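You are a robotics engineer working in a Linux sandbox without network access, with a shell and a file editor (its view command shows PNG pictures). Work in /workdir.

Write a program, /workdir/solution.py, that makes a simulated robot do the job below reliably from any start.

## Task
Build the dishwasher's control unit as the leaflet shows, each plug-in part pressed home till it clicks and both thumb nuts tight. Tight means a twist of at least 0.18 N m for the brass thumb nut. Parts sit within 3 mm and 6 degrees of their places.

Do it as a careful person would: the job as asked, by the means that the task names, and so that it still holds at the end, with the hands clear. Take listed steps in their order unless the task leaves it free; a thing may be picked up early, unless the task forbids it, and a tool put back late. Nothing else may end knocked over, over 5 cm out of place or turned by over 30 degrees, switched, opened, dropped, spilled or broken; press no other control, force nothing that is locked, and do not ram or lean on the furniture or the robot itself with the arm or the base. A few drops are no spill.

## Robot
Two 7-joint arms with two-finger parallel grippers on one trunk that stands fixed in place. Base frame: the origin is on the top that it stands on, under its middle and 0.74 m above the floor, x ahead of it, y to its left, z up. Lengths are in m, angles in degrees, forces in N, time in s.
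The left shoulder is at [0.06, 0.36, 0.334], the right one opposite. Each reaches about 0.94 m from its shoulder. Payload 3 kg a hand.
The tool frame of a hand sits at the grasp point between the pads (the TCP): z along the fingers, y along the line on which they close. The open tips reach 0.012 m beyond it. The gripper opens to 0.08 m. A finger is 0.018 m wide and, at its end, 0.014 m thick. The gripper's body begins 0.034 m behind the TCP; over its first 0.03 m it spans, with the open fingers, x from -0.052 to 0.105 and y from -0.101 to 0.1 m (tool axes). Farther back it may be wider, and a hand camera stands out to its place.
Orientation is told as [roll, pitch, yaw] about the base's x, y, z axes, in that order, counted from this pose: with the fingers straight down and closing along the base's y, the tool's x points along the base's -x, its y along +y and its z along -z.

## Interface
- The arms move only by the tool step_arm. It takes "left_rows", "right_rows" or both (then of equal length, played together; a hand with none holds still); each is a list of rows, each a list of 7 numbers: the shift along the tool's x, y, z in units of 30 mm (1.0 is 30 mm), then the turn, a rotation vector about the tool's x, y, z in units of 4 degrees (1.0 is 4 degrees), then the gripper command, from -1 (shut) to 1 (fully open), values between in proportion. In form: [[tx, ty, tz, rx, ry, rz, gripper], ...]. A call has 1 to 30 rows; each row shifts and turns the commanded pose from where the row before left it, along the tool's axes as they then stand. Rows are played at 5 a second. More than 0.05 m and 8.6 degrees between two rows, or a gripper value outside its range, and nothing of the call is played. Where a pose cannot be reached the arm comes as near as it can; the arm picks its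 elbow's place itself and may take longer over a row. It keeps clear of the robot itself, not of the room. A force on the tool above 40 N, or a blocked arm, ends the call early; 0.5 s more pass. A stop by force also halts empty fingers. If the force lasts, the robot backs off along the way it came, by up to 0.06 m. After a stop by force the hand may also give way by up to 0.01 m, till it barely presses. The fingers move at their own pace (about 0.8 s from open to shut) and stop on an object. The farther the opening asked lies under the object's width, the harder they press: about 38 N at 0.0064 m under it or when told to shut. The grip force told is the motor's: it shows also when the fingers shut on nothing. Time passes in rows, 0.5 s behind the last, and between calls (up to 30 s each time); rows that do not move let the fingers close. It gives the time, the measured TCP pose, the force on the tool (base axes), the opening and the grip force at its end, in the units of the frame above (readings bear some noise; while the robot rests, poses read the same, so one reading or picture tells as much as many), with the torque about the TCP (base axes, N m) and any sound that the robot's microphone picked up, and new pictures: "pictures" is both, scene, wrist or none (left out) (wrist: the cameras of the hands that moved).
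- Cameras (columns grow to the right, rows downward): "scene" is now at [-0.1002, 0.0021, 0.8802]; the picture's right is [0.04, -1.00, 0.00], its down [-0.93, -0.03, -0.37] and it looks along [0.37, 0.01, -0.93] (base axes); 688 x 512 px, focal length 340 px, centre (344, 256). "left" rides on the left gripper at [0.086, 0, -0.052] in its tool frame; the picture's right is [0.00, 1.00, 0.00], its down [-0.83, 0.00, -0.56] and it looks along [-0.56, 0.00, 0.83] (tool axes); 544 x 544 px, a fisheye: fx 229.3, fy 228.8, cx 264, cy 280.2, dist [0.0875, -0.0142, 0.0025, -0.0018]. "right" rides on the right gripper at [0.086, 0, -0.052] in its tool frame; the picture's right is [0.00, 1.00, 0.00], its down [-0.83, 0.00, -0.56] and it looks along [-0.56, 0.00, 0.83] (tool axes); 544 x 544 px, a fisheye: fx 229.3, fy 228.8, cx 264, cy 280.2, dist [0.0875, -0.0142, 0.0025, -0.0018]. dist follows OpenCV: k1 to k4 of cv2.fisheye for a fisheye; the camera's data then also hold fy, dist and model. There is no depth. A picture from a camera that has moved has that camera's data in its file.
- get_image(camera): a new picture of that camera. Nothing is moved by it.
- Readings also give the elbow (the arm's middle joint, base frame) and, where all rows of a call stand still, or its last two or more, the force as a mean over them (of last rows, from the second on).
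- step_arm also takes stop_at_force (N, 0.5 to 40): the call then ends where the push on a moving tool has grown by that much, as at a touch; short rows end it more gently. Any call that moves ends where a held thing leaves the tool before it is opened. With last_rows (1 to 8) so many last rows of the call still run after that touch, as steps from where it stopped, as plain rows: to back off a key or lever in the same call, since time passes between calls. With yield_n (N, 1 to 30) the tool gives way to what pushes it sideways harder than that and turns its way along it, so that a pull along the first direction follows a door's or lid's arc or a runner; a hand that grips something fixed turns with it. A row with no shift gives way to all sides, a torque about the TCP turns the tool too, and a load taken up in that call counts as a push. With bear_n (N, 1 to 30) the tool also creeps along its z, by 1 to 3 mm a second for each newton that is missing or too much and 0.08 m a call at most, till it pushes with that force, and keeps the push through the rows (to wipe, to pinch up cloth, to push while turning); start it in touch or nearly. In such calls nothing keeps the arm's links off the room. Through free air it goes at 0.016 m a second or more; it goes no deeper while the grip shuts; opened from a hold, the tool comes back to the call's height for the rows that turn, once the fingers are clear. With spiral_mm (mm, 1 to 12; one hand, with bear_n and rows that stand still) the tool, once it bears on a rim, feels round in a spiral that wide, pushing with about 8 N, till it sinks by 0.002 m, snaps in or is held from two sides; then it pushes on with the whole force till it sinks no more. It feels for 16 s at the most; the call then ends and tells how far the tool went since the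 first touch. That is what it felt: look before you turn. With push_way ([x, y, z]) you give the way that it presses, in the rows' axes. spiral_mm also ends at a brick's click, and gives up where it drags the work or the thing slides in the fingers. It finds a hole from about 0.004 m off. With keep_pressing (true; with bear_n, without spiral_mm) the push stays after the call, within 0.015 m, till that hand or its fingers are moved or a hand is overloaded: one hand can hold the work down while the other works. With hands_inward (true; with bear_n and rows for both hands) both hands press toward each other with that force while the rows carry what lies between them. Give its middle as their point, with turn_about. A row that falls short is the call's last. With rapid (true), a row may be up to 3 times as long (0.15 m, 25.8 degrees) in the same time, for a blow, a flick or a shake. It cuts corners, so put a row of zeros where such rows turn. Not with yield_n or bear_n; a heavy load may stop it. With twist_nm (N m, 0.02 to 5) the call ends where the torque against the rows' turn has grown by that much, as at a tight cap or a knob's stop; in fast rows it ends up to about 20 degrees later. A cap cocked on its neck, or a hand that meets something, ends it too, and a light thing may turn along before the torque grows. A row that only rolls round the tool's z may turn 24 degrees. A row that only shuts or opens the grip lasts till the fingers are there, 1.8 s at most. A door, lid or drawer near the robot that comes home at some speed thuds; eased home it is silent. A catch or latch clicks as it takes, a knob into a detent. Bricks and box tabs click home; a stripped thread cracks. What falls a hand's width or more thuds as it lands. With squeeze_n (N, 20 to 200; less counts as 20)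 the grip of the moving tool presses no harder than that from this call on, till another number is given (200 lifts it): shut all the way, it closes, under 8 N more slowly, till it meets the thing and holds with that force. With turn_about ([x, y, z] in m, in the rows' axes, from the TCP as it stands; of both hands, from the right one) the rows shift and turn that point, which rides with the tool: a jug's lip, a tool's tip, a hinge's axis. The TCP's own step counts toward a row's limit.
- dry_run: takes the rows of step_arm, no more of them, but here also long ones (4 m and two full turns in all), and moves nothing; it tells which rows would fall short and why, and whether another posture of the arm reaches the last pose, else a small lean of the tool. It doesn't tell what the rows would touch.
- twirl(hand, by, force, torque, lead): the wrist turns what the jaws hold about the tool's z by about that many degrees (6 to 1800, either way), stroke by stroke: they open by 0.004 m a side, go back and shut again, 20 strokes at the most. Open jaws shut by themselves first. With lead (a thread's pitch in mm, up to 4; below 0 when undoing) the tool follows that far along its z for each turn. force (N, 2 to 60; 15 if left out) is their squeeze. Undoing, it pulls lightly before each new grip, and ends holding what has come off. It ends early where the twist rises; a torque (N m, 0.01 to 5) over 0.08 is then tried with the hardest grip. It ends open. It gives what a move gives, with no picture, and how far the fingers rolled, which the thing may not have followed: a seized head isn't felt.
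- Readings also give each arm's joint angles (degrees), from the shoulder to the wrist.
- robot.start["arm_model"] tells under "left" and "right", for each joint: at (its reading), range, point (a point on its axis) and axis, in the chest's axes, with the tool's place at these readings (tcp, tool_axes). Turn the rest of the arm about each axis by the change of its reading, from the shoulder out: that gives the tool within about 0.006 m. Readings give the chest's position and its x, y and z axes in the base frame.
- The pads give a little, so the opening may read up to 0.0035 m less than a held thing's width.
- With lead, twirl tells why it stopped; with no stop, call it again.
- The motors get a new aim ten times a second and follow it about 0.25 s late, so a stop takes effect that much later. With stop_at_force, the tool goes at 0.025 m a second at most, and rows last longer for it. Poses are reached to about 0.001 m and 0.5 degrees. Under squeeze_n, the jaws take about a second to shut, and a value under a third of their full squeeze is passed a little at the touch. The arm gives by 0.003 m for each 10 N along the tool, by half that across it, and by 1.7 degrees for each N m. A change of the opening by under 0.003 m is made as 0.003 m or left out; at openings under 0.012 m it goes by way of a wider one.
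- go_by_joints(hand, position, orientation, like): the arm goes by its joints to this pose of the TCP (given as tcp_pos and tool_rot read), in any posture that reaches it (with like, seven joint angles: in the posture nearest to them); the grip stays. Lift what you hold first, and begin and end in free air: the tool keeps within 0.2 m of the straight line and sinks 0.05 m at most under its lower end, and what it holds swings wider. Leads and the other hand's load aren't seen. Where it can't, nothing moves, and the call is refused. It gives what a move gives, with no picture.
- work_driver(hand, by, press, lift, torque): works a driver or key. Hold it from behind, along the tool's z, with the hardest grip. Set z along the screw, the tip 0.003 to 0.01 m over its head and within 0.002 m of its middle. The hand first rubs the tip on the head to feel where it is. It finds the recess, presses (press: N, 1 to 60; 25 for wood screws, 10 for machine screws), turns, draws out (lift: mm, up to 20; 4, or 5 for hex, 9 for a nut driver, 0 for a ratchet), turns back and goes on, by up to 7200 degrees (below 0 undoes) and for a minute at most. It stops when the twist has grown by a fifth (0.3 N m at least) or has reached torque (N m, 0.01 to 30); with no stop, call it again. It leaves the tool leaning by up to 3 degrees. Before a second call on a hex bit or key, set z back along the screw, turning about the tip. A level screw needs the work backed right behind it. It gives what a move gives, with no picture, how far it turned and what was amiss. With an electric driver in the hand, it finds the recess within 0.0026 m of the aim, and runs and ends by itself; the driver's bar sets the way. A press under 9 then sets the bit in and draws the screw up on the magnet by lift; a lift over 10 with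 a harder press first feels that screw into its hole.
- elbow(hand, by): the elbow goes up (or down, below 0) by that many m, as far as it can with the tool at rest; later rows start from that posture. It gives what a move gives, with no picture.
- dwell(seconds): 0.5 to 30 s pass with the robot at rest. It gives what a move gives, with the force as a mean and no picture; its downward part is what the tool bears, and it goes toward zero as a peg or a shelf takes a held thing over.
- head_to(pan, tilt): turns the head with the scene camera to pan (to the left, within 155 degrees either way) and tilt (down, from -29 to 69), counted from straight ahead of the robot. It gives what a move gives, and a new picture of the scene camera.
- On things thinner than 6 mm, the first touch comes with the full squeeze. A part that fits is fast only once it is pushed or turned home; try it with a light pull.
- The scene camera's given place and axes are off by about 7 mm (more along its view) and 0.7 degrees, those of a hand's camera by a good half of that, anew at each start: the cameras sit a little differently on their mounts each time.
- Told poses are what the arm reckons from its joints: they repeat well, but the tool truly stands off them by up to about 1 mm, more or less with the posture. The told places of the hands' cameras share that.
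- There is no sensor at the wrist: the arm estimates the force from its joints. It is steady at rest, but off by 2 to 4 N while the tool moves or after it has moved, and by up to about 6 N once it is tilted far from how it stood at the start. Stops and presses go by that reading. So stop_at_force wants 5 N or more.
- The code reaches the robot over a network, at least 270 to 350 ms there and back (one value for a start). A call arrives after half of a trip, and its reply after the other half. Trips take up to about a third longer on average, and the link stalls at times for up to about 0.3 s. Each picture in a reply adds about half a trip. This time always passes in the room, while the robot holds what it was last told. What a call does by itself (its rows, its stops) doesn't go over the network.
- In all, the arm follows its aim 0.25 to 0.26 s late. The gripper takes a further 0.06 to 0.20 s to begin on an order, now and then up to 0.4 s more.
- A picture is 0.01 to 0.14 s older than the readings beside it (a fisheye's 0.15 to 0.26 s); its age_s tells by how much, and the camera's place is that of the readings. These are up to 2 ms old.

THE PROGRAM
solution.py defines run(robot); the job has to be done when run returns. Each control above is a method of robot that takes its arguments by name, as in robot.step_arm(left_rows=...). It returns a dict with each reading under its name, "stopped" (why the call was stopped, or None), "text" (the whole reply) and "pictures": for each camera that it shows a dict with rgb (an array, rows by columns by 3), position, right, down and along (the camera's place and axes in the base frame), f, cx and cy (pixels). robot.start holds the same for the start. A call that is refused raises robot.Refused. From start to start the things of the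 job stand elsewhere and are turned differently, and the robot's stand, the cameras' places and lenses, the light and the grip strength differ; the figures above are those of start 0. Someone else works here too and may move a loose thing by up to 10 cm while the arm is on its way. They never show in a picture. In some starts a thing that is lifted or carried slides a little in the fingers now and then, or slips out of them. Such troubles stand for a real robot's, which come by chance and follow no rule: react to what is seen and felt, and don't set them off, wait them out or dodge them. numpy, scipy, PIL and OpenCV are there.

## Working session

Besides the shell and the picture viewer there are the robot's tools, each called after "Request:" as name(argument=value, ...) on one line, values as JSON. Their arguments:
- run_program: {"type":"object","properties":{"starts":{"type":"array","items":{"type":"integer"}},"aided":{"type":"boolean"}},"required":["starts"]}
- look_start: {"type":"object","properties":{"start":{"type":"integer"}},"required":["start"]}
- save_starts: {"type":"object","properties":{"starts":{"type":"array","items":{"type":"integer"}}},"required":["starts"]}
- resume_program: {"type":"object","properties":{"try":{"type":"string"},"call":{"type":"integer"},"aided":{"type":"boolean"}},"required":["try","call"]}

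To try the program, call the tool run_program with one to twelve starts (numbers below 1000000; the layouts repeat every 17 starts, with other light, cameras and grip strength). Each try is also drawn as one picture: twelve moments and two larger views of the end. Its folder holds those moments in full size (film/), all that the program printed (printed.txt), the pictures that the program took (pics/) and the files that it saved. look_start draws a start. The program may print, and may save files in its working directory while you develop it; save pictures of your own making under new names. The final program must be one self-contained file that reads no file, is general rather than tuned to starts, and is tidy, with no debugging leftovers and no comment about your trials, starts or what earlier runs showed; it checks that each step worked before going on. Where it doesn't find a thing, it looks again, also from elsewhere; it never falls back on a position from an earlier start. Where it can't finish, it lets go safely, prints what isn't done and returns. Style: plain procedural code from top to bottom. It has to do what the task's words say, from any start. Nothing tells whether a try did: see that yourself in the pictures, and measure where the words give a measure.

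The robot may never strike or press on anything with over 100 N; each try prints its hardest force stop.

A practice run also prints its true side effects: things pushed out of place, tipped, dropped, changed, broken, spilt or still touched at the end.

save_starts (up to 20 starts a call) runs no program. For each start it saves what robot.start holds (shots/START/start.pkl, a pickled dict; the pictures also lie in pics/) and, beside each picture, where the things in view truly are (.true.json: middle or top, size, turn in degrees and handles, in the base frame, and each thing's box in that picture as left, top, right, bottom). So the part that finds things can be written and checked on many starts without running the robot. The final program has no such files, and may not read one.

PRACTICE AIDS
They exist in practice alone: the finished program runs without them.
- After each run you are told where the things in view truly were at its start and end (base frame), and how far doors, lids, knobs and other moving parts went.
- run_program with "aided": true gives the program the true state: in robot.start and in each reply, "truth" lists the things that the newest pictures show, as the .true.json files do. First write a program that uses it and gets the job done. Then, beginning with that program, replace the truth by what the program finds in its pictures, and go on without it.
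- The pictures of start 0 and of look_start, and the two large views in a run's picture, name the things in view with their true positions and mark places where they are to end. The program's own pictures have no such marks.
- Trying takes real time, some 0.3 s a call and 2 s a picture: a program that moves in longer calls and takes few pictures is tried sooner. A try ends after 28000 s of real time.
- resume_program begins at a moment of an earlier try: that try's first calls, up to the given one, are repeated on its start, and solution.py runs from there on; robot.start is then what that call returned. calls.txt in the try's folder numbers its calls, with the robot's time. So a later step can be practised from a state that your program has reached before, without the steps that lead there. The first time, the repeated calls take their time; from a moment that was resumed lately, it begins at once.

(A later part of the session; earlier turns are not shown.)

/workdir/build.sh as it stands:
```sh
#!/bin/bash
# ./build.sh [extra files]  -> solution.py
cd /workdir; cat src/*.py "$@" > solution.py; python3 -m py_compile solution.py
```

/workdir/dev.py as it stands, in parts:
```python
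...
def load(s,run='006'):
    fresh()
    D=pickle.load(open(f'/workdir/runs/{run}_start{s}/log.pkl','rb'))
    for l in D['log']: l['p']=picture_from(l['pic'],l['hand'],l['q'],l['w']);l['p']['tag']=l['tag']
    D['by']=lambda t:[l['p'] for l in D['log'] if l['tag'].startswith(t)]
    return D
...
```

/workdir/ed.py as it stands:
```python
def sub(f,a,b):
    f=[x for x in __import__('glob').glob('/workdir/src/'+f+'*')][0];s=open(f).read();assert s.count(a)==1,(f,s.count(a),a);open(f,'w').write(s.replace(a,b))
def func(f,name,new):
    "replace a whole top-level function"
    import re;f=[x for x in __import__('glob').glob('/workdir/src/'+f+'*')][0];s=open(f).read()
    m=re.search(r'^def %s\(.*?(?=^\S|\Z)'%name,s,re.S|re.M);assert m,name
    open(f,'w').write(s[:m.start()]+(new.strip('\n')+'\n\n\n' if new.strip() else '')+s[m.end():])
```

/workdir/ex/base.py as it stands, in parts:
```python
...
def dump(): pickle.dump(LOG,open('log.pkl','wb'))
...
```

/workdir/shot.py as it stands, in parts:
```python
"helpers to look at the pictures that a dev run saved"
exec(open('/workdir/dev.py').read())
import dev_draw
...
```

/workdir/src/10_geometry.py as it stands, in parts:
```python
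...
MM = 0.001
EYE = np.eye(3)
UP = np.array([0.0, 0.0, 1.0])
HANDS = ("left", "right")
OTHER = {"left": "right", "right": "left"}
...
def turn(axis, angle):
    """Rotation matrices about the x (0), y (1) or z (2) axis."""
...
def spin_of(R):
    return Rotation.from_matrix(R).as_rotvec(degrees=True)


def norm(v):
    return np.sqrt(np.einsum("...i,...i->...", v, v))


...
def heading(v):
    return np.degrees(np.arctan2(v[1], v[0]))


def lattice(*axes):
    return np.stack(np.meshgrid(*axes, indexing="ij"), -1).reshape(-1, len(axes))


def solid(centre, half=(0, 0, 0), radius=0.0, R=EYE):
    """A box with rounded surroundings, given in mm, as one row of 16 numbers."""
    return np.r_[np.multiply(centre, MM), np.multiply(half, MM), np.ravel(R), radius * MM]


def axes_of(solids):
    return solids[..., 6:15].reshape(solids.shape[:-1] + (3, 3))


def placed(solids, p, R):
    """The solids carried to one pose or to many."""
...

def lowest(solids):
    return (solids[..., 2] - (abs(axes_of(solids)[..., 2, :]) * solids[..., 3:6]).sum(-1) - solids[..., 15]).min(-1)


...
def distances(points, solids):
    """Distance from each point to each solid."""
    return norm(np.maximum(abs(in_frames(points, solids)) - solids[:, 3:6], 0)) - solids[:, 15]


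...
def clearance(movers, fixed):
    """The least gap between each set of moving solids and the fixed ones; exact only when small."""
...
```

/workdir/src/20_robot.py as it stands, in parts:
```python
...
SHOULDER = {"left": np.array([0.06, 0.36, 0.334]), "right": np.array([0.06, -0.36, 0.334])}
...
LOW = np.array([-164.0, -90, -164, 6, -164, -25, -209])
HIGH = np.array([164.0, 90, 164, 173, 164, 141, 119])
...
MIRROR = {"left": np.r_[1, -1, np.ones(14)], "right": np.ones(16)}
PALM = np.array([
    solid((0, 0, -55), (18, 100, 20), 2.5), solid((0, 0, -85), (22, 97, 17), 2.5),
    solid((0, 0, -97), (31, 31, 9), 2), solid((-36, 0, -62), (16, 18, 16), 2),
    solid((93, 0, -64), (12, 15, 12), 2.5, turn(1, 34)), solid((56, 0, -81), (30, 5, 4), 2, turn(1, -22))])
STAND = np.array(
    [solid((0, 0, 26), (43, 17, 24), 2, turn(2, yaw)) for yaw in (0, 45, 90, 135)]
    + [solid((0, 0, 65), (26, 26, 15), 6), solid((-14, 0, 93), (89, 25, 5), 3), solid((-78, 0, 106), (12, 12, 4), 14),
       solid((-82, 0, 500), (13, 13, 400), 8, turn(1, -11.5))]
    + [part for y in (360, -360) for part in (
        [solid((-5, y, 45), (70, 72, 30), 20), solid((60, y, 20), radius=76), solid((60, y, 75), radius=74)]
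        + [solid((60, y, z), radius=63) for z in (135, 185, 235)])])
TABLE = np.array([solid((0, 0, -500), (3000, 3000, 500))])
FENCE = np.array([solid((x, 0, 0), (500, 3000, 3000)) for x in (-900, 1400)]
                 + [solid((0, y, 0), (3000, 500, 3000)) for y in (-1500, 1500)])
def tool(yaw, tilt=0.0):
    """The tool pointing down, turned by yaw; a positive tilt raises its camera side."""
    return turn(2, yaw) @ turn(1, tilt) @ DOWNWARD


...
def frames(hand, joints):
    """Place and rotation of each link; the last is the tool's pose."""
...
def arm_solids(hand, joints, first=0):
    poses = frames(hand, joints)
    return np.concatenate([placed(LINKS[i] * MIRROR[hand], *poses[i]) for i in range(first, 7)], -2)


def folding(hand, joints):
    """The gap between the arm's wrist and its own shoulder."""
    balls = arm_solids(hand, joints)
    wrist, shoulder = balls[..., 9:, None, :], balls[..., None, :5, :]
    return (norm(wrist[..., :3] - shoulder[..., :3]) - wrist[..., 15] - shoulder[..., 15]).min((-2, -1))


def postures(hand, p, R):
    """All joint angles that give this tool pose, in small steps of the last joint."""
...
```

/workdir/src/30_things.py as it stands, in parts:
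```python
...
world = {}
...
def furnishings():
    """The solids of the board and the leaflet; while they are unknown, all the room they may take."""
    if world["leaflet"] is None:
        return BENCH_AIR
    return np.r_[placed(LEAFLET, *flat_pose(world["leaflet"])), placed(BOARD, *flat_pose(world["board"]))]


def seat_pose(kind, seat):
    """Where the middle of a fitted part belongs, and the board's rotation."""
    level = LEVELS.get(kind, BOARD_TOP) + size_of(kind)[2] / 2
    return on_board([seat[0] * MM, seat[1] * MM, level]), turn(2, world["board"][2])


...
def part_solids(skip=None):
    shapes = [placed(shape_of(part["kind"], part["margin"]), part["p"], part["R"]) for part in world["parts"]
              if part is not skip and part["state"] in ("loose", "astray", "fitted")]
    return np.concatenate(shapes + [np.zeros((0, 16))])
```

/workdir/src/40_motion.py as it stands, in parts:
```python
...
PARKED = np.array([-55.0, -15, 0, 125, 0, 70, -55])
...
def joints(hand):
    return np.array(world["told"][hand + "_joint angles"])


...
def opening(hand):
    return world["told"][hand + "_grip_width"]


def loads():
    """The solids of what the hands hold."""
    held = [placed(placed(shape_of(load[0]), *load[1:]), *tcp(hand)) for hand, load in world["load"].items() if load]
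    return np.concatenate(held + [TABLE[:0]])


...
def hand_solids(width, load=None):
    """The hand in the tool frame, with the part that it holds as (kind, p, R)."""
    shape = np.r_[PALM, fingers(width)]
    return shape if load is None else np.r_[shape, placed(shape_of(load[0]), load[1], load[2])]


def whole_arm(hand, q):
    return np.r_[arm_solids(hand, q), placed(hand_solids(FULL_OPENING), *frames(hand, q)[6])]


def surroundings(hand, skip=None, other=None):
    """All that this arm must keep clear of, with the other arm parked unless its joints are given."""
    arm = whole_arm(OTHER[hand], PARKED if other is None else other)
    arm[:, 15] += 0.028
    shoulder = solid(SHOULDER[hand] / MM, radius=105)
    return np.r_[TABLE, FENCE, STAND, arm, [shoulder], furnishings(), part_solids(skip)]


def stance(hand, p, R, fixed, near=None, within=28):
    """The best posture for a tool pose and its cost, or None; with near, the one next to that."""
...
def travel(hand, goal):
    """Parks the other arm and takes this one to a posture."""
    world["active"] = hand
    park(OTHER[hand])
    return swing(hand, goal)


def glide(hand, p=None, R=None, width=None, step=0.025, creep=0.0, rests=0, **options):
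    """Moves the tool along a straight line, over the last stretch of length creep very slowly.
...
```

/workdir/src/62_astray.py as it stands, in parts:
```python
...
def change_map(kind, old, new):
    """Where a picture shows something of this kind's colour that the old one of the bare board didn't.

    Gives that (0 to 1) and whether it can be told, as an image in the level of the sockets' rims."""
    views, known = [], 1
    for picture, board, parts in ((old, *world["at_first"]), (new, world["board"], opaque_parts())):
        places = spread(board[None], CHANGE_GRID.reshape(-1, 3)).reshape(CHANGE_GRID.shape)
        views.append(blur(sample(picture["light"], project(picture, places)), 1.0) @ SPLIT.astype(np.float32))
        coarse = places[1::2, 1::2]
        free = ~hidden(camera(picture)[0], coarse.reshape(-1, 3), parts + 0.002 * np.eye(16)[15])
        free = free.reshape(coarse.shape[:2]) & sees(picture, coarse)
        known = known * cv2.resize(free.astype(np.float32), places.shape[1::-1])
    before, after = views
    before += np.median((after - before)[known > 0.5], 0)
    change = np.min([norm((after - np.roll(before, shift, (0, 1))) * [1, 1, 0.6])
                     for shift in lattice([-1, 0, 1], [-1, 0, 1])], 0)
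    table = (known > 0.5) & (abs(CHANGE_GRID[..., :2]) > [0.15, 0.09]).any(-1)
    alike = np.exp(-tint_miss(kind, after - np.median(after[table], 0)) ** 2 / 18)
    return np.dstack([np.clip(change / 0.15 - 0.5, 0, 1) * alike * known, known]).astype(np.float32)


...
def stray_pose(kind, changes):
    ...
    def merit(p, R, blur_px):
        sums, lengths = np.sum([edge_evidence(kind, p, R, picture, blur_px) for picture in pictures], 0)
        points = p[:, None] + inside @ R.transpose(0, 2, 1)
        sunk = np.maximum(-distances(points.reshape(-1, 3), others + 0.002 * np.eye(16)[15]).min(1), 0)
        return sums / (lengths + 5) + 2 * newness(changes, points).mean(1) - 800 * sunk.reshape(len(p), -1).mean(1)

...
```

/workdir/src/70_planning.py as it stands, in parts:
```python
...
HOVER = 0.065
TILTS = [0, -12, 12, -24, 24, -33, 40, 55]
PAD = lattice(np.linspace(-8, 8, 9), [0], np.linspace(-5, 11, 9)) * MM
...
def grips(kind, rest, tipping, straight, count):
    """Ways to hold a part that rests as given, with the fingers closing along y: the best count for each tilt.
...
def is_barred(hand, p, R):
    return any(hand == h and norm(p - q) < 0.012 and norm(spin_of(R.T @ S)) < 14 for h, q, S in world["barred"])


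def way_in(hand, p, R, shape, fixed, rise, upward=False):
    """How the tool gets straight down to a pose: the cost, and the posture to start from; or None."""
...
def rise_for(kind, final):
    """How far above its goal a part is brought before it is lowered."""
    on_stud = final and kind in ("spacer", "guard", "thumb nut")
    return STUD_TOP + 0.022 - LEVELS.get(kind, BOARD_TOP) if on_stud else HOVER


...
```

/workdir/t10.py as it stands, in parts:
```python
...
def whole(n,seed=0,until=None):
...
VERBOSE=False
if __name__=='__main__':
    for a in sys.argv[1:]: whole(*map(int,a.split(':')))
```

```bash
cd /workdir && cat > ex/probe.py <<'E'
import re
def probe_line(hand, a, b, R, n=29):
    p0, R0 = world['aim'][hand]
    rows = [[*(R0.T @ (a - p0) / .03), *(spin_of(R0.T @ R) / 4), world['grip'][hand]]] + [[*(R.T @ (b - a) / n / .03), 0, 0, 0, world['grip'][hand]]] * n
    t = world['robot'].r.dry_run(**{hand + '_rows': np.array(rows, float).tolist()})['text']
    m = re.search(r'\(row (\d+): (.*?); short by ([\d.]+) m', t)
    return (int(m[1]), m[2], float(m[3])) if m else (None, t, 0)
def fit(kind, seat):
    g = np.random.default_rng(0); out = []; hand = 'right'
    for name, c, bearings in (('other', SHOULDER['left'], (-100, -50, 0)), ('own', SHOULDER['right'], (-40, 10, 60, 100)), ('mast', np.zeros(3), (-130, -70, -20, 30, 80))):
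        c = c * [1, 1, 0]
        for bearing in bearings:
            for yaw in (0, 90, 180, 270):
                u = turn(2, bearing) @ [1, 0, 0]; best = None
                for r, tilt in ((.3, 0), (.34, 0), (.3, 20), (.3, -20)):
                    R = tool(bearing + yaw, tilt); p = c + r * u + .15 * UP
                    s = stance(hand, p, R, surroundings(hand))
                    if s and (best is None or s[1] < best[1] - 1): best = s
                if not best or not travel(hand, best[0]): continue
                glide(hand, width=g.choice([.025, .04, .06]))
                for k in range(26):
                    b = bearing + g.uniform(-28, 28); u = turn(2, b) @ [1, 0, 0]
                    R = tool(b + yaw + g.uniform(-45, 45), g.choice([0, 0, g.uniform(-35, 60), g.uniform(-35, 60)])); z = g.choice([.015, g.uniform(.012, .04), g.uniform(.02, .1)])
                    a, e = c + .28 * u + z * UP, c + .02 * u + z * UP
                    row, why, short = probe_line(hand, a, e, R)
                    if row and row > 2 and 'body' in why:
                        a, e = a + (e - a) * (row - 2.2) / 29, a + (e - a) * (row - .8) / 29
                        row2, why2, short = probe_line(hand, a, e, R, 14)
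                        if row2 and row2 > 1: out.append(dict(name=name, p=a + (e - a) * (row2 - 1.5) / 14, R=R, why=why2, q=joints(hand), w=opening(hand), u=u))
                    else: out.append(dict(name=name, p=a + (e - a) * ((row or 31) - 2) / 29, R=R, why='X ' + why, row=row, q=joints(hand), w=opening(hand), u=u))
                pickle.dump(out, open('probe.pkl', 'wb'))
    world['steps'] = []
    return False
E
./build.sh ex/devlog.py ex/probe.py
```

```text
(no output)
```

Request:
resume_program(try="014_start37", call=59)

```text
start 37: the program ran to its end; ended at 780 s after 1546 calls; force stops 0; side effects: none; picture: runs/016_start37/film.png
truly, at the start (base frame, m): control board chassis middle [0.281, 0.025, 0.042], turned -90.0 degrees; spacer post middle [0.392, 0.26, 0.026], turned -90.0 degrees; spacer post middle [0.2, 0.282, 0.026], turned 118.0 degrees; splash guard middle [0.45, -0.066, 0.012], turned -84.0 degrees; small relay middle [0.331, 0.246, 0.01], turned 98.0 degrees; small relay middle [0.157, 0.2, 0.01], turned 137.0 degrees; small relay middle [0.377, 0.318, 0.01], turned -84.0 degrees; heater relay middle [0.482, 0.272, 0.016], turned -143.0 degrees; red fuse plug middle [0.159, -0.165, 0.007], turned -72.0 degrees; yellow fuse plug middle [0.247, -0.196, 0.007], turned -62.0 degrees; white jumper middle [0.422, -0.241, 0.008], turned 19.0 degrees; blue jumper middle [0.138, -0.114, 0.008], turned -149.0 degrees; program module middle [0.269, 0.432, 0.008], turned 23.0 degrees; capacitor can middle [0.267, -0.328, 0.014], turned 124.0 degrees; round buzzer middle [0.477, -0.264, 0.01], turned 73.0 degrees; brass thumb nut middle [0.255, -0.486, 0.007], turned -28.0 degrees
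truly, at the end (base frame, m): control board chassis middle [0.281, 0.025, 0.042], turned -90.0 degrees; spacer post middle [0.392, 0.26, 0.026], turned -90.0 degrees; spacer post middle [0.2, 0.282, 0.026], turned 118.0 degrees; splash guard middle [0.45, -0.066, 0.012], turned -84.0 degrees; small relay middle [0.331, 0.246, 0.01], turned 98.0 degrees; small relay middle [0.157, 0.2, 0.01], turned 137.0 degrees; small relay middle [0.377, 0.318, 0.01], turned -84.0 degrees; heater relay middle [0.482, 0.272, 0.016], turned -143.0 degrees; red fuse plug middle [0.159, -0.165, 0.007], turned -72.0 degrees; yellow fuse plug middle [0.247, -0.196, 0.007], turned -62.0 degrees; white jumper middle [0.422, -0.241, 0.008], turned 19.0 degrees; blue jumper middle [0.138, -0.114, 0.008], turned -149.0 degrees; program module middle [0.269, 0.432, 0.008], turned 23.0 degrees; capacitor can middle [0.267, -0.328, 0.014], turned 124.0 degrees; round buzzer middle [0.477, -0.264, 0.01], turned 73.0 degrees; brass thumb nut middle [0.255, -0.486, 0.007], turned -28.0 degrees
t 779.6 cpu 10
```

```bash
cd /workdir && cat dev.py | head -30; cat > t14.py <<'E'
exec(open('/workdir/dev.py').read())
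D=pickle.load(open('runs/016_start37/probe.pkl','rb'))
print(collections.Counter((d['name'],d['why'][:40]) for d in D))
B=[d for d in D if d['why'].startswith('the arm')]
import matplotlib;matplotlib.use('Agg');import matplotlib.pyplot as plt
fig,ax=plt.subplots(3,3,figsize=(15,11))
for i,name in enumerate(('other','own','mast')):
    rows=[]
    for d in B:
        if d['name']!=name: continue
        H=placed(hand_solids(d['w']),d['p'],d['R']);g=np.array([clearance(h[None],STAND) for h in H])
        q=postures('right',d['p'],d['R'])
        ga=fo=np.nan
        if len(q):
            q=q[norm(q-d['q']).argmin()];ga=clearance(arm_solids('right',q,2),STAND);fo=folding('right',q)
        sp=tool(0).T;u=d['u'];x=d['R'][:,0];y=d['R'][:,1]
        yaw=(heading(y)-90-heading(u)+180)%360-180;tilt=np.degrees(np.arcsin(x[2]))
        c={'other':SHOULDER['left'],'own':SHOULDER['right'],'mast':np.zeros(3)}[name]
        rows.append((g.min()*1000,g.argmin(),ga*1000,fo*1000,yaw,tilt,d['p'][2]*1000,norm((d['p']-c)[:2])*1000,heading(u)))
    r=np.array(rows);print(name,len(r),np.percentile(r[:,0],[0,10,50,90,100]))
    s=ax[i,0].scatter(r[:,4],r[:,0],c=r[:,1],cmap='tab20',s=12);plt.colorbar(s);ax[i,0].set_title(name+' gap vs yaw; colour hand part');ax[i,0].set_ylim(-10,80)
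    s=ax[i,1].scatter(r[:,6],r[:,0],c=r[:,8],cmap='jet',s=12);plt.colorbar(s);ax[i,1].set_title('gap vs z; colour bearing');ax[i,1].set_ylim(-10,80)
    s=ax[i,2].scatter(r[:,5],r[:,7],c=abs(r[:,4]),cmap='jet',s=12);plt.colorbar(s);ax[i,2].set_title('radius vs tilt; colour |yaw|')
plt.tight_layout();plt.savefig('v/a.png',dpi=80)
E
python3 t14.py
```

```text
"load the sources and a logged run"
import pickle,glob,time,sys
for f in sorted(glob.glob('/workdir/src/*.py')): exec(compile(open(f).read(),f,'exec'))
import vis
def note(*a): pass
np.set_printoptions(precision=3,suppress=True,linewidth=220)
SETS=[0,18,36,58,81,101]
def fresh():
    world.clear();world.update(parts=[],board=None,leaflet=None,load={h:None for h in HANDS},mount={h:np.zeros(6) for h in HANDS},active='left')
def load(s,run='006'):
    fresh()
    D=pickle.load(open(f'/workdir/runs/{run}_start{s}/log.pkl','rb'))
    for l in D['log']: l['p']=picture_from(l['pic'],l['hand'],l['q'],l['w']);l['p']['tag']=l['tag']
    D['by']=lambda t:[l['p'] for l in D['log'] if l['tag'].startswith(t)]
    return D
def rgb(light): return vis.gain(np.maximum(np.exp(light)-8,0))
Counter({('mast', "the arm would meet the robot's body"): 216, ('own', "the arm would meet the robot's body"): 115, ('other', "the arm would meet the robot's body"): 114, ('own', 'X joint 4 at its end (1 is at the should'): 58, ('other', 'X the arm would meet the other arm'): 43, ('other', 'X the arm is stretched'): 35, ('mast', 'X joint 4 at its end (1 is at the should'): 26, ('own', "X the arm would meet the robot's body"): 25, ('mast', "X the arm would meet the robot's body"): 23, ('own', 'X joint 4, 6 at its end (1 is at the sho'): 15, ('own', 'X joint 4, 7 at its end (1 is at the sho'): 14, ('mast', 'X joint 4, 7 at its end (1 is at the sho'): 10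, ('other', 'X joint 7 at its end (1 is at the should'): 5, ('other', "X the arm would meet the robot's body"): 4, ('own', 'X joint 6, 7 at its end (1 is at the sho'): 4, ('mast', 'X the arm would meet the other arm'): 4, ('other', 'X joint 2, 7 at its end (1 is at the sho'): 2, ('own', 'X joint 3, 7 at its end (1 is at the sho'): 2, ('other', 'the arm would meet the other arm'): 1, ('own', 'X joint 1, 4 at its end (1 is at the sho'): 1, ('own', 'joint 4 at its end (1 is at the shoulder'): 1, ('own', 'X joint 3, 4, 7 at its end (1 is at the '): 1, ('own', 'X joint 1, 7 at its end (1 is at the sho'): 1, ('mast', 'X joint 2, 4, 7 at its end (1 is at the '): 1, ('mast', 'X joint 3, 4, 7 at its end (1 is at the '): 1, ('mast', 'X joint 5 at its end (1 is at the should'): 1})Traceback (most recent call last):
  File "/workdir/t14.py", line 5, in <module>
    import matplotlib;matplotlib.use('Agg');import matplotlib.pyplot as plt
    ^^^^^^^^^^^^^^^^^
ModuleNotFoundError: No module named 'matplotlib'
```

```bash
cd /workdir && cat > plot.py <<'E'
import cv2,numpy as np
def scatter(x,y,c=None,title='',W=480,H=340,yl=None):
    x,y=np.array(x,float),np.array(y,float);im=np.full((H,W,3),255,np.uint8);xl=(np.nanmin(x),np.nanmax(x)+1e-9);yl=yl or (np.nanmin(y),np.nanmax(y)+1e-9)
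    X=lambda v:int(40+(v-xl[0])/(xl[1]-xl[0])*(W-50));Y=lambda v:int(H-20-(np.clip(v,*yl)-yl[0])/(yl[1]-yl[0])*(H-45))
    for v in np.linspace(*yl,10): cv2.line(im,(40,Y(v)),(W,Y(v)),(225,)*3);cv2.putText(im,'%.0f'%v,(2,Y(v)+4),0,.38,(0,0,0))
    for v in np.linspace(*xl,7): cv2.line(im,(X(v),20),(X(v),H-20),(225,)*3);cv2.putText(im,'%.0f'%v,(X(v)-14,H-5),0,.38,(0,0,0))
    c=np.zeros(len(x)) if c is None else np.array(c,float);col=cv2.applyColorMap(((c-c.min())/(np.ptp(c)+1e-9)*255).astype(np.uint8)[:,None],cv2.COLORMAP_JET)[:,0]
    for a,b,k in zip(x,y,col):
        if np.isfinite(a+b): cv2.circle(im,(X(a),Y(b)),3,tuple(map(int,k)),-1)
    cv2.putText(im,title+' [%.0f blue..%.0f red]'%(c.min(),c.max()),(40,14),0,.42,(0,0,0));return im
def grid(rows): cv2.imwrite('/workdir/v/a.png',np.vstack([np.hstack(r) for r in rows]))
E
python3 - <<'E'
s=open('/workdir/t14.py').read()
s=s.replace("import matplotlib;matplotlib.use('Agg');import matplotlib.pyplot as plt\nfig,ax=plt.subplots(3,3,figsize=(15,11))","from plot import *\nG=[]").replace("print(collections.Counter((d['name'],d['why'][:40]) for d in D))\n","")
s=s[:s.index("    s=ax[i,0]")]+"""    G.append([scatter(r[:,4],r[:,0],r[:,1],name+' gap/yaw c=part',yl=(-10,80)),scatter(r[:,6],r[:,0],r[:,8],'gap/z c=bearing',yl=(-10,80)),scatter(r[:,5],r[:,7],abs(r[:,4]),'radius/tilt c=|yaw|')])
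grid(G)
"""
open('/workdir/t14.py','w').write(s)
E
python3 t14.py
```

```text
other 115 [ 1.388  9.682 22.969 27.889 40.676]
own 115 [-13.801   9.675  19.666  28.271  38.65 ]
mast 216 [-34.55  -26.453 -15.5    -4.311  44.516]
```

View /workdir/v/a.png

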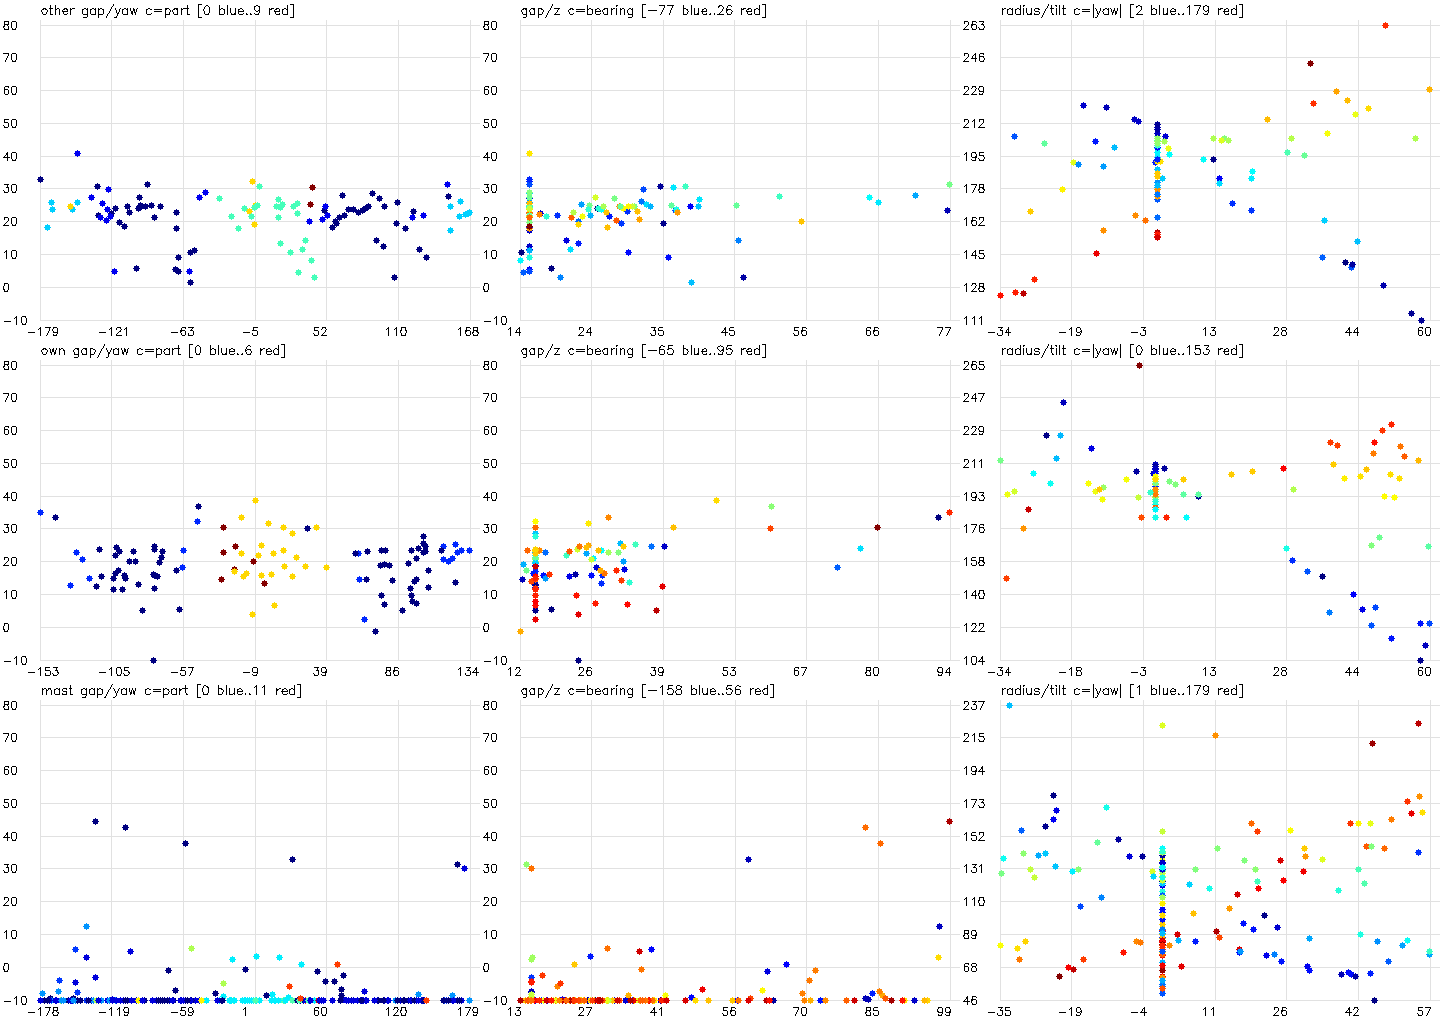

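```bash
cd /workdir && cat > t15.py <<'E'
exec(open('/workdir/dev.py').read())
from plot import *
D=pickle.load(open('runs/016_start37/probe.pkl','rb'))
B=[d for d in D if d['why'].startswith("the arm would meet the robot") and d['name']!='mast']
H=[];A=[];FO=[];meta=[]
for d in B:
    c=(SHOULDER['left'] if d['name']=='other' else SHOULDER['right'])*[0,1,0]
    q=postures('right',d['p'],d['R'])
    if not len(q): continue
    q=q[norm(q-d['q']).argmin()]
    H.append(placed(hand_solids(d['w']),d['p']-c,d['R']));a=arm_solids('right',q,4);a[:,:3]-=c;A.append(a);FO.append(folding('right',q));meta.append((d['name']=='own',heading(d['u']),d['p'][2]*1000))
H=np.array(H);A=np.array(A);FO=np.array(FO);meta=np.array(meta)
def model(x): return np.array([solid((x[0],0,x[1]),radius=x[2]),solid((x[3],0,x[4]),radius=x[5]),solid((x[6],0,x[7]),radius=x[8]),solid((60,0,240),(.01,.01,70),x[9]),solid((x[10],0,0),(50,x[11],x[12]),x[13])])
def exact(H,M):
    # surface points of the hand's boxes
    L=lattice(*[np.linspace(-1,1,3)]*1,np.linspace(-1,1,15),np.linspace(-1,1,3))
    P=H[...,None,:3]+np.einsum('nsij,nskj->nski',axes_of(H),L*H[...,None,3:6])
    return (distances(P.reshape(-1,3),M).min(1).reshape(P.shape[:-1]).min(-1)-H[...,15]).min(-1)
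def res(x): return np.r_[exact(H,model(x))*1000,(x-x0)*.03]
x0=np.array([55,20,98,55,70,95,58,125,86,84,-10,40,30,55.])
f=least_squares(res,x0,loss='cauchy',f_scale=1.5,diff_step=1e-2,max_nfev=30);print(f.x.round(0));M=model(f.x)
g=exact(H,M)*1000;g2=clearance(H,M)*1000;ga=clearance(A,M)*1000
print(np.percentile(g,[0,5,25,50,75,90,95,100]),np.percentile(g2,[0,5,25,50,75,90,95,100]))
for i in np.flatnonzero(g2>4): print(meta[i],g2[i].round(1),ga[i].round(1),(FO[i]*1000).round(1))
print(np.sort(ga)[:20])
E
python3 t15.py
```

```text
[ 57.  20. 103.  59.  83.  98.  58. 131.  98.  84. -10.  40.  30.  55.]
[-16.542  -7.997  -2.202  -0.287   1.315   2.966   4.823  56.073] [-16.542  -8.025  -2.247  -0.287   1.23    2.699   4.603  38.03 ]
[  0.    -59.077  29.449] 4.6 77.1 186.1
[  0.    -67.129  20.513] 4.2 58.8 177.1
[  0.    -42.492  15.   ] 5.6 58.9 189.3
[  0.    -75.748  34.771] 5.5 47.9 197.6
[  0.   -56.29  15.  ] 38.0 -19.9 221.4
[  0.    -60.304  15.   ] 32.5 -26.0 196.8
[  0.    -74.298  34.27 ] 5.2 -7.2 169.6
[  0.    -25.673  27.586] 4.2 59.3 208.5
[  0.    -10.022  15.   ] 17.3 -16.1 216.8
[  0.    -25.033  15.   ] 5.5 29.7 212.9
[ 1.     0.764 15.   ] 4.2 61.8 112.0
[ 1.    16.843 59.985] 22.8 39.4 5.0
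[ 1.    40.438 49.411] 21.3 26.1 -1.5
[ 1.    44.67  41.294] 4.1 71.1 73.4
[ 1.    67.229 15.   ] 4.9 59.9 82.8
[ 1.  34.7 15. ] 8.2 27.1 23.8
[-29.395 -28.311 -28.182 -26.011 -19.941 -18.932 -17.61  -16.122 -15.451 -15.415 -13.689 -12.998 -12.633 -11.803 -11.654 -11.141 -10.913  -7.626  -7.165  -6.981]
```

```bash
cd /workdir && cat ed.py cp.py fake.py; cat > t16.py <<'E'
exec(open('/workdir/dev.py').read())
import json
from plot import *
S=[(f.split('/')[1],json.loads(l)) for f in glob.glob('runs/01[04]*/swings.txt') for l in open(f)]
FEET=np.array([part for y in (360,-360) for part in (solid((58,y,75),(.01,.01,55),101),solid((60,y,240),(.01,.01,70),85),solid((-45,y,30),(55,50,25),60))])
rows=[]
for run,(n,h,ok,q0,like,q1,qo,w) in S:
    q=np.linspace(q0,like,20);p,R=frames(h,q)[6];H=placed(hand_solids(w),p,R);A=arm_solids(h,q,2)
    g=[clearance(H,FEET),clearance(A,FEET),folding(h,q),clearance(np.concatenate([H,A],1),whole_arm(OTHER[h],np.array(qo))),clearance(np.concatenate([H,A],1),STAND[:8]),clearance(H,arm_solids(h,q[-1])[:5])]
    rows.append([ok]+[x[-1]*1000 for x in g]+[x.min()*1000 for x in g]+[np.minimum(q-LOW,HIGH-q).min()])
r=np.array(rows);pickle.dump((S,r),open('/tmp/sw.pkl','wb'))
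ok=r[:,0]==1;print(ok.sum(),(~ok).sum())
for i,n in enumerate(['hand-feet','arm-feet','fold','other','mast','hand-own']): print(n,'goal',np.percentile(r[ok,1+i],[0,.3,1,5]),'path',np.percentile(r[ok,7+i],[0,.3,1,5]))
un=~ok&(r[:,7]>2)
print(un.sum());seen=set()
for i in np.flatnonzero(un):
    k=tuple(np.round(np.array(S[i][1][4])/6))
    if k not in seen: seen.add(k);print(S[i][0][4:],S[i][1][0],S[i][1][1][0],r[i,1:].round(0).astype(int),np.array(S[i][1][3]).round().astype(int),np.array(S[i][1][4]).round().astype(int))
E
python3 t16.py
```

```text
def sub(f,a,b):
    f=[x for x in __import__('glob').glob('/workdir/src/'+f+'*')][0];s=open(f).read();assert s.count(a)==1,(f,s.count(a),a);open(f,'w').write(s.replace(a,b))
def func(f,name,new):
    "replace a whole top-level function"
    import re;f=[x for x in __import__('glob').glob('/workdir/src/'+f+'*')][0];s=open(f).read()
    m=re.search(r'^def %s\(.*?(?=^\S|\Z)'%name,s,re.S|re.M);assert m,name
    open(f,'w').write(s[:m.start()]+(new.strip('\n')+'\n\n\n' if new.strip() else '')+s[m.end():])
"load a dev checkpoint into world, with a Fake robot"
exec(open('/workdir/shot.py').read())
from fake import Fake
def cp(run,call,pics=False):
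    f=max(f for f in glob.glob(f'/workdir/runs/{run}/cp/*.pkl') if int(f[-8:-4])<=call)
    w,shots,_=pickle.load(open(f,'rb'));fresh();numbers=w.pop('pictures');world.update(w);world['pictures']=[]
    world.setdefault('in_air',dict(world['aim']));F=Fake(globals(),0);F.t=dict(world['told']);world['robot']=F
    for n in numbers if pics else []:
        r=pickle.load(open(shots[n],'rb'));p=picture_from(r['shot'],r['hand'],r['q'],r['w']);p['number']=n;world['pictures'].append(p)
    return world['steps'][0]
"kinematic stand-in for the robot, to catch bugs offline"
import pickle,numpy as np
class Fake:
    class Refused(Exception): pass
    def __init__(s,g,n):
        s.g=g;s.start=pickle.load(open(f'/workdir/shots/{n}/start.pkl','rb'));s.t={k:v for k,v in s.start.items() if k!='pictures'};s.n=0
    def put(s,h,q):
        g=s.g;p,R=g['frames'](h,q)[6];s.t[h+'_joint angles']=list(q);s.t[h+'_tcp_pos']=list(p);s.t[h+'_tool_rot']=list(g['Rotation'].from_matrix(R@g['DOWNWARD']).as_euler('xyz',degrees=True));s.n+=1;s.t['stopped']=None
        return dict(s.t,pictures={})
    def go_by_joints(s,hand,position,orientation,like):
        s.t['time_s']+=1.5+abs(np.array(like)-s.t[hand+'_joint angles']).max()/42;return s.put(hand,np.array(like))
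    def step_arm(s,left_rows=None,right_rows=None,**k):
        g=s.g;h='left' if left_rows else 'right';q=np.array(s.t[h+'_joint angles']);p,R=g['frames'](h,q)[6]
        for r in left_rows or right_rows:
            p=p+R@r[:3]*.03;R=R@g['spin'](np.array(r[3:6])*4);Q=g['postures'](h,p,R);s.t[h+'_grip_width']=(r[6]+1)*.04;s.t['time_s']+=.2
            if len(Q): q=Q[g['norm'](Q-q).argmin()]
        return s.put(h,q)
    def get_image(s,camera): return dict(pictures={camera:None})
1695 289
hand-feet goal [-15.276 -10.085  -1.372  14.99 ] path [-15.276 -13.106  -6.564   6.065]
arm-feet goal [-3.51  19.819 33.075 66.816] path [-3.852 11.805 24.042 52.021]
fold goal [30.541 35.79  40.327 83.864] path [26.616 30.946 37.774 73.402]
other goal [30.62  31.408 32.997 41.996] path [28.029 30.247 31.136 36.694]
mast goal [ 4.304  8.671 12.48  23.713] path [ 3.843  7.014  8.116 17.173]
hand-own goal [ 9.674 24.582 29.088 51.794] path [-29.175   5.933  22.812  32.932]
68
start35 119 r [113 107  99 423 243 138  43  49  31 423 243  94  10] [-94  39  79 163 144   7 -51] [-100  -18   98  159   72   64   20]
start35 121 r [316 108 146 482 267 296 238 104 143 482 267 258  24] [-94  37  79 139 140   8 -45] [ -40   -7   41  138   89   29 -106]
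start35 122 r [387 108 169 477 261 361 238 104 143 477 261 258  24] [-94  37  79 139 140   8 -45] [ -40   -8   42  126   87   29 -103]
start35 123 r [173 106 147 434 246 182 173 104 143 434 234 182  24] [-94  37  79 139 140   8 -45] [  12  -26    1  137   24   96 -140]
start35 124 r [323 108 150 535 328 307 238 104 143 535 328 258  24] [-94  37  79 139 140   8 -45] [ -40    7   42  136   87   29 -103]
start35 189 r [118 108 134 535 322 174  61 107  74 486 236 142   4] [  -5   -3   18  168   57   42 -160] [ -9   8   0 144  18  81  10]
start23 422 r [235 105 186 154 143 294 128 105  80 154  79 175  14] [ 150   23  -96  153 -132   -7 -135] [ 47  27   9 116  -6  93   0]
start23 423 r [228 107 172 142 158 363 128 106  80 141  79 146  14] [ 150   23  -96  153 -132   -7 -135] [ 97  13 -42 124 -70  41 -67]
start23 424 r [284 108 188 185 232 415 128 106  80 138  79 146  14] [ 150   23  -96  153 -132   -7 -135] [ 97  -2 -42 114 -70  41 -67]
start23 425 r [282 108 187 224 219 335 128 106  80 176  79 172  14] [ 150   23  -96  153 -132   -7 -135] [ 45  12   6 115  -4  81   2]
start23 426 r [244 104 218 175 215 392 128 104  80 124  79 172  14] [ 150   23  -96  153 -132   -7 -135] [45 33 11 90 -8 88  2]
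start23 458 r [251 105 191 170 168 310 129 105  81 170  83 173  17] [ 147   22  -92  152 -141   -6 -127] [ 42  29  12 112  -9  94   0]
start23 459 r [235 107 176 146 158 377 129 106  81 142  83 148  17] [ 147   22  -92  152 -141   -6 -127] [ 96  14 -41 121 -75  41 -64]
start23 460 r [303 108 192 185 231 429 129 106  81 139  83 148  17] [ 147   22  -92  152 -141   -6 -127] [ 96  -1 -41 111 -75  41 -64]
start23 461 r [268 104 221 193 217 397 129 104  81 125  83 172  17] [ 147   22  -92  152 -141   -6 -127] [45 35  9 86 -9 89  0]
start23 494 r [184 106 162 191 131 247 127 106  77 191  72 173  11] [ 153   24  -96  153 -133   -8 -133] [ 50  22   6 129 -20  82  -4]
start23 497 r [220 106 181 144 119 282 127 106  79 144  72 171  11] [ 153   24  -96  153 -133   -8 -133] [ 47  25  11 119  -5  92   2]
start23 498 r [274 108 184 220 219 329 127 106  79 170  72 167  11] [ 153   24  -96  153 -133   -8 -133] [ 44  11   7 116  -4  81   4]
start23 530 r [306 108 177 382 271 323 128 106  77 234  80 145  14] [ 150   22  -94  152 -140   -6 -127] [ 21   9   9 121  12  74  22]
start23 531 r [341 108 179 265 254 396 128 106  77 168  80 152  14] [ 150   22  -94  152 -140   -6 -127] [ 85  -5 -38 120 -58  34 -52]
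start23 532 r [420 108 206 392 255 409 128 106  77 213  80 145  14] [ 150   22  -94  152 -140   -6 -127] [ 21  -1   9 101  12  74  22]
start23 533 r [346 108 187 445 259 358 128 106  77 239  80 145  14] [ 150   22  -94  152 -140   -6 -127] [ 21 -10   0 115   0  75  22]
start23 534 r [261 108 189 166 241 419 128 106  77 109  80 138  14] [ 150   22  -94  152 -140   -6 -127] [ 105   -4  -47  114  -70   34 -127]
start23 568 r [304 108 166 403 281 311 128 106  79 236  66 135  12] [ 152   23  -92  152 -139   -5 -127] [ 10   7  15 127  25  65  28]
start23 569 r [421 108 198 426 256 416 128 106  79 210  66 135  12] [ 152   23  -92  152 -139   -5 -127] [ 10  -3  15 107  25  65  28]
start23 570 r [346 108 187 272 250 360 128 106  79 181  66 172  12] [ 152   23  -92  152 -139   -5 -127] [ 45 -10   0 115   0  75 -50]
start23 573 r [351 108 189 248 259 448 115 106 166  65 126 311  12] [ 152   22  -93  127 -139   -5 -128] [ 81  -7 -31 113 -45  25 -50]
start23 606 r [229 104 186 148 157 319 129 104  74 148  85 171  17] [ 147   18  -92  152 -146   -3 -125] [ 56  33   4 116 -26  84 -14]
start23 865 l [ 17  96  80 273 103   4  14  87  80 273 103   4  10] [ 90  48 -82 162  52 100 -34] [ 99  54 -95 163  46 110 -34]
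start23 881 l [  4  78  75 298   8  30   4  78  69 289   8  30   6] [148  52 -90 167  36  80 -61] [150  71 -76 166  47  89 -64]
start23 888 l [ 20  91  57 300  44 -13   6  87  57 292  18 -13   5] [152  66 -84 168  39  88 -61] [ 159   77 -112  164   15  105  -70]
start23 910 l [ 15  95  81 250  69   3  11  89  81 250  69   3  10] [ 95  58 -82 162  48  98 -40] [102  63 -93 163  42 108 -42]
start23 919 l [  6  88  79 252  86   6   5  77  79 252  86   6   9] [ 90  55 -79 163  54 100 -38] [ 98  62 -91 164  48 111 -40]
start23 1135 l [ 10  93  78 257  69   1   7  85  78 257  69   1   9] [ 95  55 -82 163  48  97 -38] [103  61 -94 164  41 106 -40]
start33 192 r [246 106 182 553 356 301 129 106  96 504 310 198  13] [  -9    4   13  160   71   36 -152] [ -8  24   4 118  19  89  16]
start33 400 l [  4  73 100 -56  31  80   4  73 100 -56 -48  80   4] [ 64   0   9 137 -75  27  22] [  90   11   -4  158 -151  -21   22]
start33 427 l [ 85 108  98  77  52 234  85 106  62  76  22  88   5] [   1  -26   66  157 -130  -20 -142] [  21   -1   55  147  -68   20 -100]
start33 428 l [337 107 150 332 203 316 104 106  62 153  30  76   5] [   1  -26   66  157 -130  -20 -142] [   1  -18   33  136  -65   27 -142]
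start33 429 l [451 106 185 265 189 422 104 106  62 119  30  76   5] [   1  -26   66  157 -130  -20 -142] [   1  -28   33  116  -65   27 -142]
start33 432 l [408 107 173 303 203 383  89 106 157  53  72 208   5] [   1  -26   66  132 -129  -20 -143] [   1  -18   33  124  -65   28 -143]
start33 808 r [  9  93  74 547 229  22   9  93  74 547 229  22   9] [  4  28 -97 108  23 116 -68] [ -57   36 -112  164   11   97  -48]
start19 499 l [154 108 123 560 333 225 108 106  99 499 255 146  14] [ -1 -16   2 159 -48  76 -34] [ -19   11    1  149   29   52 -162]
start19 704 l [114 104 217  78 229 408  73 101 217  69 191 408  42] [  49   48   19   87    7   76 -146] [39 36 21 91 33 88 48]
start37 233 l [ 62 108 107 553 313 124  53  53  75 452 200 109   5] [   5   -3   28  168  134   21 -159] [-22   2  -5 155  29  77  12]
start37 234 l [125 108 138 569 339 177  53  53  75 452 200 110   5] [   5   -3   28  168  134   21 -159] [-21  11 -13 142  24  84  10]
start37 252 r [259 108 201 127 185 437  54  96 201  50 166 437  29] [50 61 23 69 25 54 76] [ 62  -6   4 105 -39  58 -42]
start37 450 l [108 101 205 124 227 453  39  86 205  37 183 439  27] [  36   63   48   77  -31   92 -152] [ 25  45  38 102  37  53  58]
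```

```bash
cd /workdir && python3 - <<'E'
from ed import *
sub('20','''       solid((-82, 0, 500), (13, 13, 400), 8, turn(1, -11.5))]
    + [part for y in (360, -360) for part in (
        [solid((-5, y, 45), (70, 72, 30), 20), solid((60, y, 20), radius=76), solid((60, y, 75), radius=74)]
        + [solid((60, y, z), radius=63) for z in (135, 185, 235)])])
''','''       solid((-82, 0, 500), (13, 13, 400), 8, turn(1, -11.5))])
FEET = np.array([part for y in (360, -360) for part in (
    solid((58, y, 72), (0.01, 0.01, 55), 76), solid((60, y, 240), (0.01, 0.01, 70), 60),
    solid((-45, y, 30), (55, 50, 25), 35))])
STAND = np.r_[MAST, FEET]
''')
sub('20','STAND = np.array(\n','MAST = np.array(\n')
sub('20','PALM = np.array([\n','PALM_BALLS = np.array([solid((0, y, -70), radius=38) for y in (-70, 70)] + [solid((93, 0, -64), radius=24)])\nPALM = np.array([\n')
func('20','folding','''
def folding(hand, joints):
    """The gap between the arm's own shoulder and its wrist or hand."""
    balls = np.concatenate([arm_solids(hand, joints), placed(PALM_BALLS, *frames(hand, joints)[6])], -2)
    wrist, shoulder = balls[..., 9:, None, :], balls[..., None, :5, :]
    return (norm(wrist[..., :3] - shoulder[..., :3]) - wrist[..., 15] - shoulder[..., 15]).min((-2, -1))
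''')
sub('10','def lowest(','''def swollen(solids, by):
    return solids + by * np.eye(16)[15]


def lowest(''')
func('40','surroundings','''
def surroundings(hand, skip=None, other=None):
    """All that this arm must keep clear of, with the other arm parked unless its joints are given.

    The arms' controller stays well away from the robot's feet and from the other arm."""
    arm = whole_arm(OTHER[hand], PARKED if other is None else other)
    shoulder = solid(SHOULDER[hand] / MM, radius=105)
    return np.r_[TABLE, FENCE, MAST, swollen(np.r_[FEET, arm], 0.027), [shoulder], furnishings(), part_solids(skip)]
''')
sub('62','parts + 0.002 * np.eye(16)[15]','swollen(parts, 0.002)')
sub('62','others + 0.002 * np.eye(16)[15]','swollen(others, 0.002)')
sub('70','TILTS = [0, -12, 12, -24, 24, -33, 40, 55]','TILTS = [0, -12, 12, -24, 24, -33, 38, 47, 55, 64]')
E
cat > t17.py <<'E'
import sys;a=sys.argv;sys.argv=a[:1];exec(open('/workdir/t10.py').read().replace("if __name__=='__main__':","if 0:"))
pt,seat=whole(2,0,('spacer',(-127,0)))
p0,_=seat_pose('spacer',seat);print(p0)
for hand in HANDS:
  fixed=surroundings(hand,pt)
  for dz in (.018,.024,.029):
    out=''
    for yaw in range(0,360,15):
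        R=tool(yaw);p=p0+dz*UP;sh=hand_solids(.0216)
        c=clearance(placed(sh,p,R),fixed[1:]);s=stance(hand,p,R,fixed);w=way_in(hand,p,R,sh,fixed,rise_for('spacer',True),True)
        out+=' %d:%d/%s/%s'%(yaw,c*1000,'%.0f'%s[1] if s else ('-' if len(postures(hand,p,R)) else 'x'),'%.1f'%w[0] if w else '-')
    print(hand,dz,out)
print(grips('spacer',EYE,0,True,45)[1][:,2]*1000)
E
python3 t17.py
```

```text
[0.106 0.067 0.038]
left 0.018  0:4/9/- 15:0/10/- 30:-9/10/- 45:-2/-/- 60:0/-/- 75:0/10/- 90:4/9/- 105:-6/9/- 120:-12/9/- 135:-12/-/- 150:-12/-/- 165:-12/-/- 180:4/-/- 195:4/-/- 210:0/-/- 225:0/-/- 240:0/-/- 255:0/-/- 270:4/-/- 285:-6/-/- 300:-12/-/- 315:-12/-/- 330:-12/-/- 345:-12/-/-
left 0.024  0:6/10/- 15:1/10/- 30:-8/10/- 45:0/10/- 60:5/10/- 75:5/10/- 90:6/10/- 105:-6/10/- 120:-6/10/- 135:-6/10/- 150:-6/10/- 165:-6/-/- 180:6/10/- 195:6/-/- 210:4/10/- 225:4/-/- 240:4/10/- 255:4/10/- 270:6/10/- 285:-6/10/- 300:-6/10/- 315:-6/10/- 330:-6/10/- 345:-6/10/-
left 0.029  0:6/11/- 15:1/11/- 30:-7/11/- 45:0/11/- 60:6/-/- 75:6/11/- 90:6/11/- 105:-1/11/- 120:-1/11/- 135:-1/11/- 150:-1/-/- 165:-1/12/- 180:6/-/- 195:6/11/- 210:6/-/- 225:6/11/- 240:6/-/- 255:6/11/- 270:6/-/- 285:-1/11/- 300:-1/-/- 315:-1/11/- 330:-1/11/- 345:-1/11/-
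right 0.018  0:4/3/- 15:0/1/- 30:-9/1/- 45:-2/1/- 60:0/1/- 75:0/1/- 90:4/1/- 105:-6/1/- 120:-12/1/- 135:-12/1/- 150:-12/1/- 165:-12/1/- 180:4/1/- 195:4/1/- 210:0/1/- 225:0/1/- 240:0/1/- 255:0/1/- 270:4/1/- 285:-6/1/- 300:-12/1/- 315:-12/1/- 330:-12/3/- 345:-12/-/-
right 0.024  0:6/3/- 15:1/1/- 30:-8/1/- 45:0/1/- 60:5/1/- 75:5/1/- 90:6/1/- 105:-6/1/- 120:-6/1/- 135:-6/1/- 150:-6/1/- 165:-6/1/- 180:6/1/- 195:6/1/- 210:4/1/- 225:4/1/- 240:4/1/- 255:4/1/- 270:6/1/- 285:-6/1/- 300:-6/1/- 315:-6/1/- 330:-6/3/- 345:-6/-/-
right 0.029  0:6/3/- 15:1/1/- 30:-7/1/- 45:0/1/- 60:6/1/- 75:6/1/- 90:6/1/- 105:-1/1/- 120:-1/1/- 135:-1/1/- 150:-1/1/- 165:-1/1/- 180:6/1/- 195:6/1/- 210:6/1/- 225:6/1/- 240:6/1/- 255:6/1/- 270:6/1/- 285:-1/1/- 300:-1/1/- 315:-1/2/- 330:-1/4/- 345:-1/-/-
[22.5 21.  19.5 18.  16.5 15.  13.5 12.  10.5  9.   7.5  6.   4.5  3.   1.5  0.  -1.5 24.  27.  25.5 28.5 30.  31.5]
```

```bash
cd /workdir && cat >> t17.py <<'E'
hand='right';R=tool(195);p=p0+.024*UP;line=p+np.linspace(0,rise_for('spacer',True),9)[:,None]*UP
print(clearance(placed(sh,line,R),fixed[1:])*1000)
H=placed(sh,line,R)
for k in range(9):
    g=np.array([[clearance(h[None],f[None]) for f in fixed] for h in H[k]]);i,j=np.unravel_index(g.argmin(),g.shape);print(k,i,j,g.min()*1000,fixed[j,:6],fixed[j,15])
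E
python3 t17.py | tail -10
```

```text
[ 6.988  6.988  6.988  6.988 13.25  24.818 33.412 34.993 45.962]
0 6 57 6.987551709886166 [0.106 0.067 0.042 0.    0.    0.039] 0.0035
1 6 57 6.987551709886166 [0.106 0.067 0.042 0.    0.    0.039] 0.0035
2 6 57 6.987551709886166 [0.106 0.067 0.042 0.    0.    0.039] 0.0035
3 6 57 6.987551709886166 [0.106 0.067 0.042 0.    0.    0.039] 0.0035
4 6 57 13.250331957646802 [0.106 0.067 0.042 0.    0.    0.039] 0.0035
5 6 57 24.81806085093478 [0.106 0.067 0.042 0.    0.    0.039] 0.0035
6 6 57 33.41206856466808 [0.106 0.067 0.042 0.    0.    0.039] 0.0035
7 1 10 34.99252226431783 [-0.014  0.     0.093  0.089  0.025  0.005] 0.003
8 1 10 45.96191612276977 [-0.014  0.     0.093  0.089  0.025  0.005] 0.003
```

```bash
cd /workdir && cat >> t17.py <<'E'
lo=stance(hand,p,R,fixed);print(lo,stance(hand,line[-1],R,fixed,lo[0]),stance(hand,line[-1],R,fixed),is_barred(hand,p,R),world['barred'])
print(way_in(hand,p,R,sh,fixed,rise_for('spacer',True),True))
E
python3 t17.py | tail -3; grep -n "rise" t10.py t17.py cp.py shot.py dev.py vis.py | head
```

```text
8 1 10 45.96191612276977 [-0.014  0.     0.093  0.089  0.025  0.005] 0.003
(array([ 33.765,  22.271,  42.228, 146.912, -43.321,  21.792, -80.   ]), np.float64(0.7246142822359268)) None (array([-11.006,  18.165,  90.714, 149.054, -32.362,  35.619, -88.   ]), np.float64(1.8501926069327501)) False []
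None
t17.py:10:        c=clearance(placed(sh,p,R),fixed[1:]);s=stance(hand,p,R,fixed);w=way_in(hand,p,R,sh,fixed,rise_for('spacer',True),True)
t17.py:14:hand='right';R=tool(195);p=p0+.024*UP;line=p+np.linspace(0,rise_for('spacer',True),9)[:,None]*UP
t17.py:20:print(way_in(hand,p,R,sh,fixed,rise_for('spacer',True),True))
```

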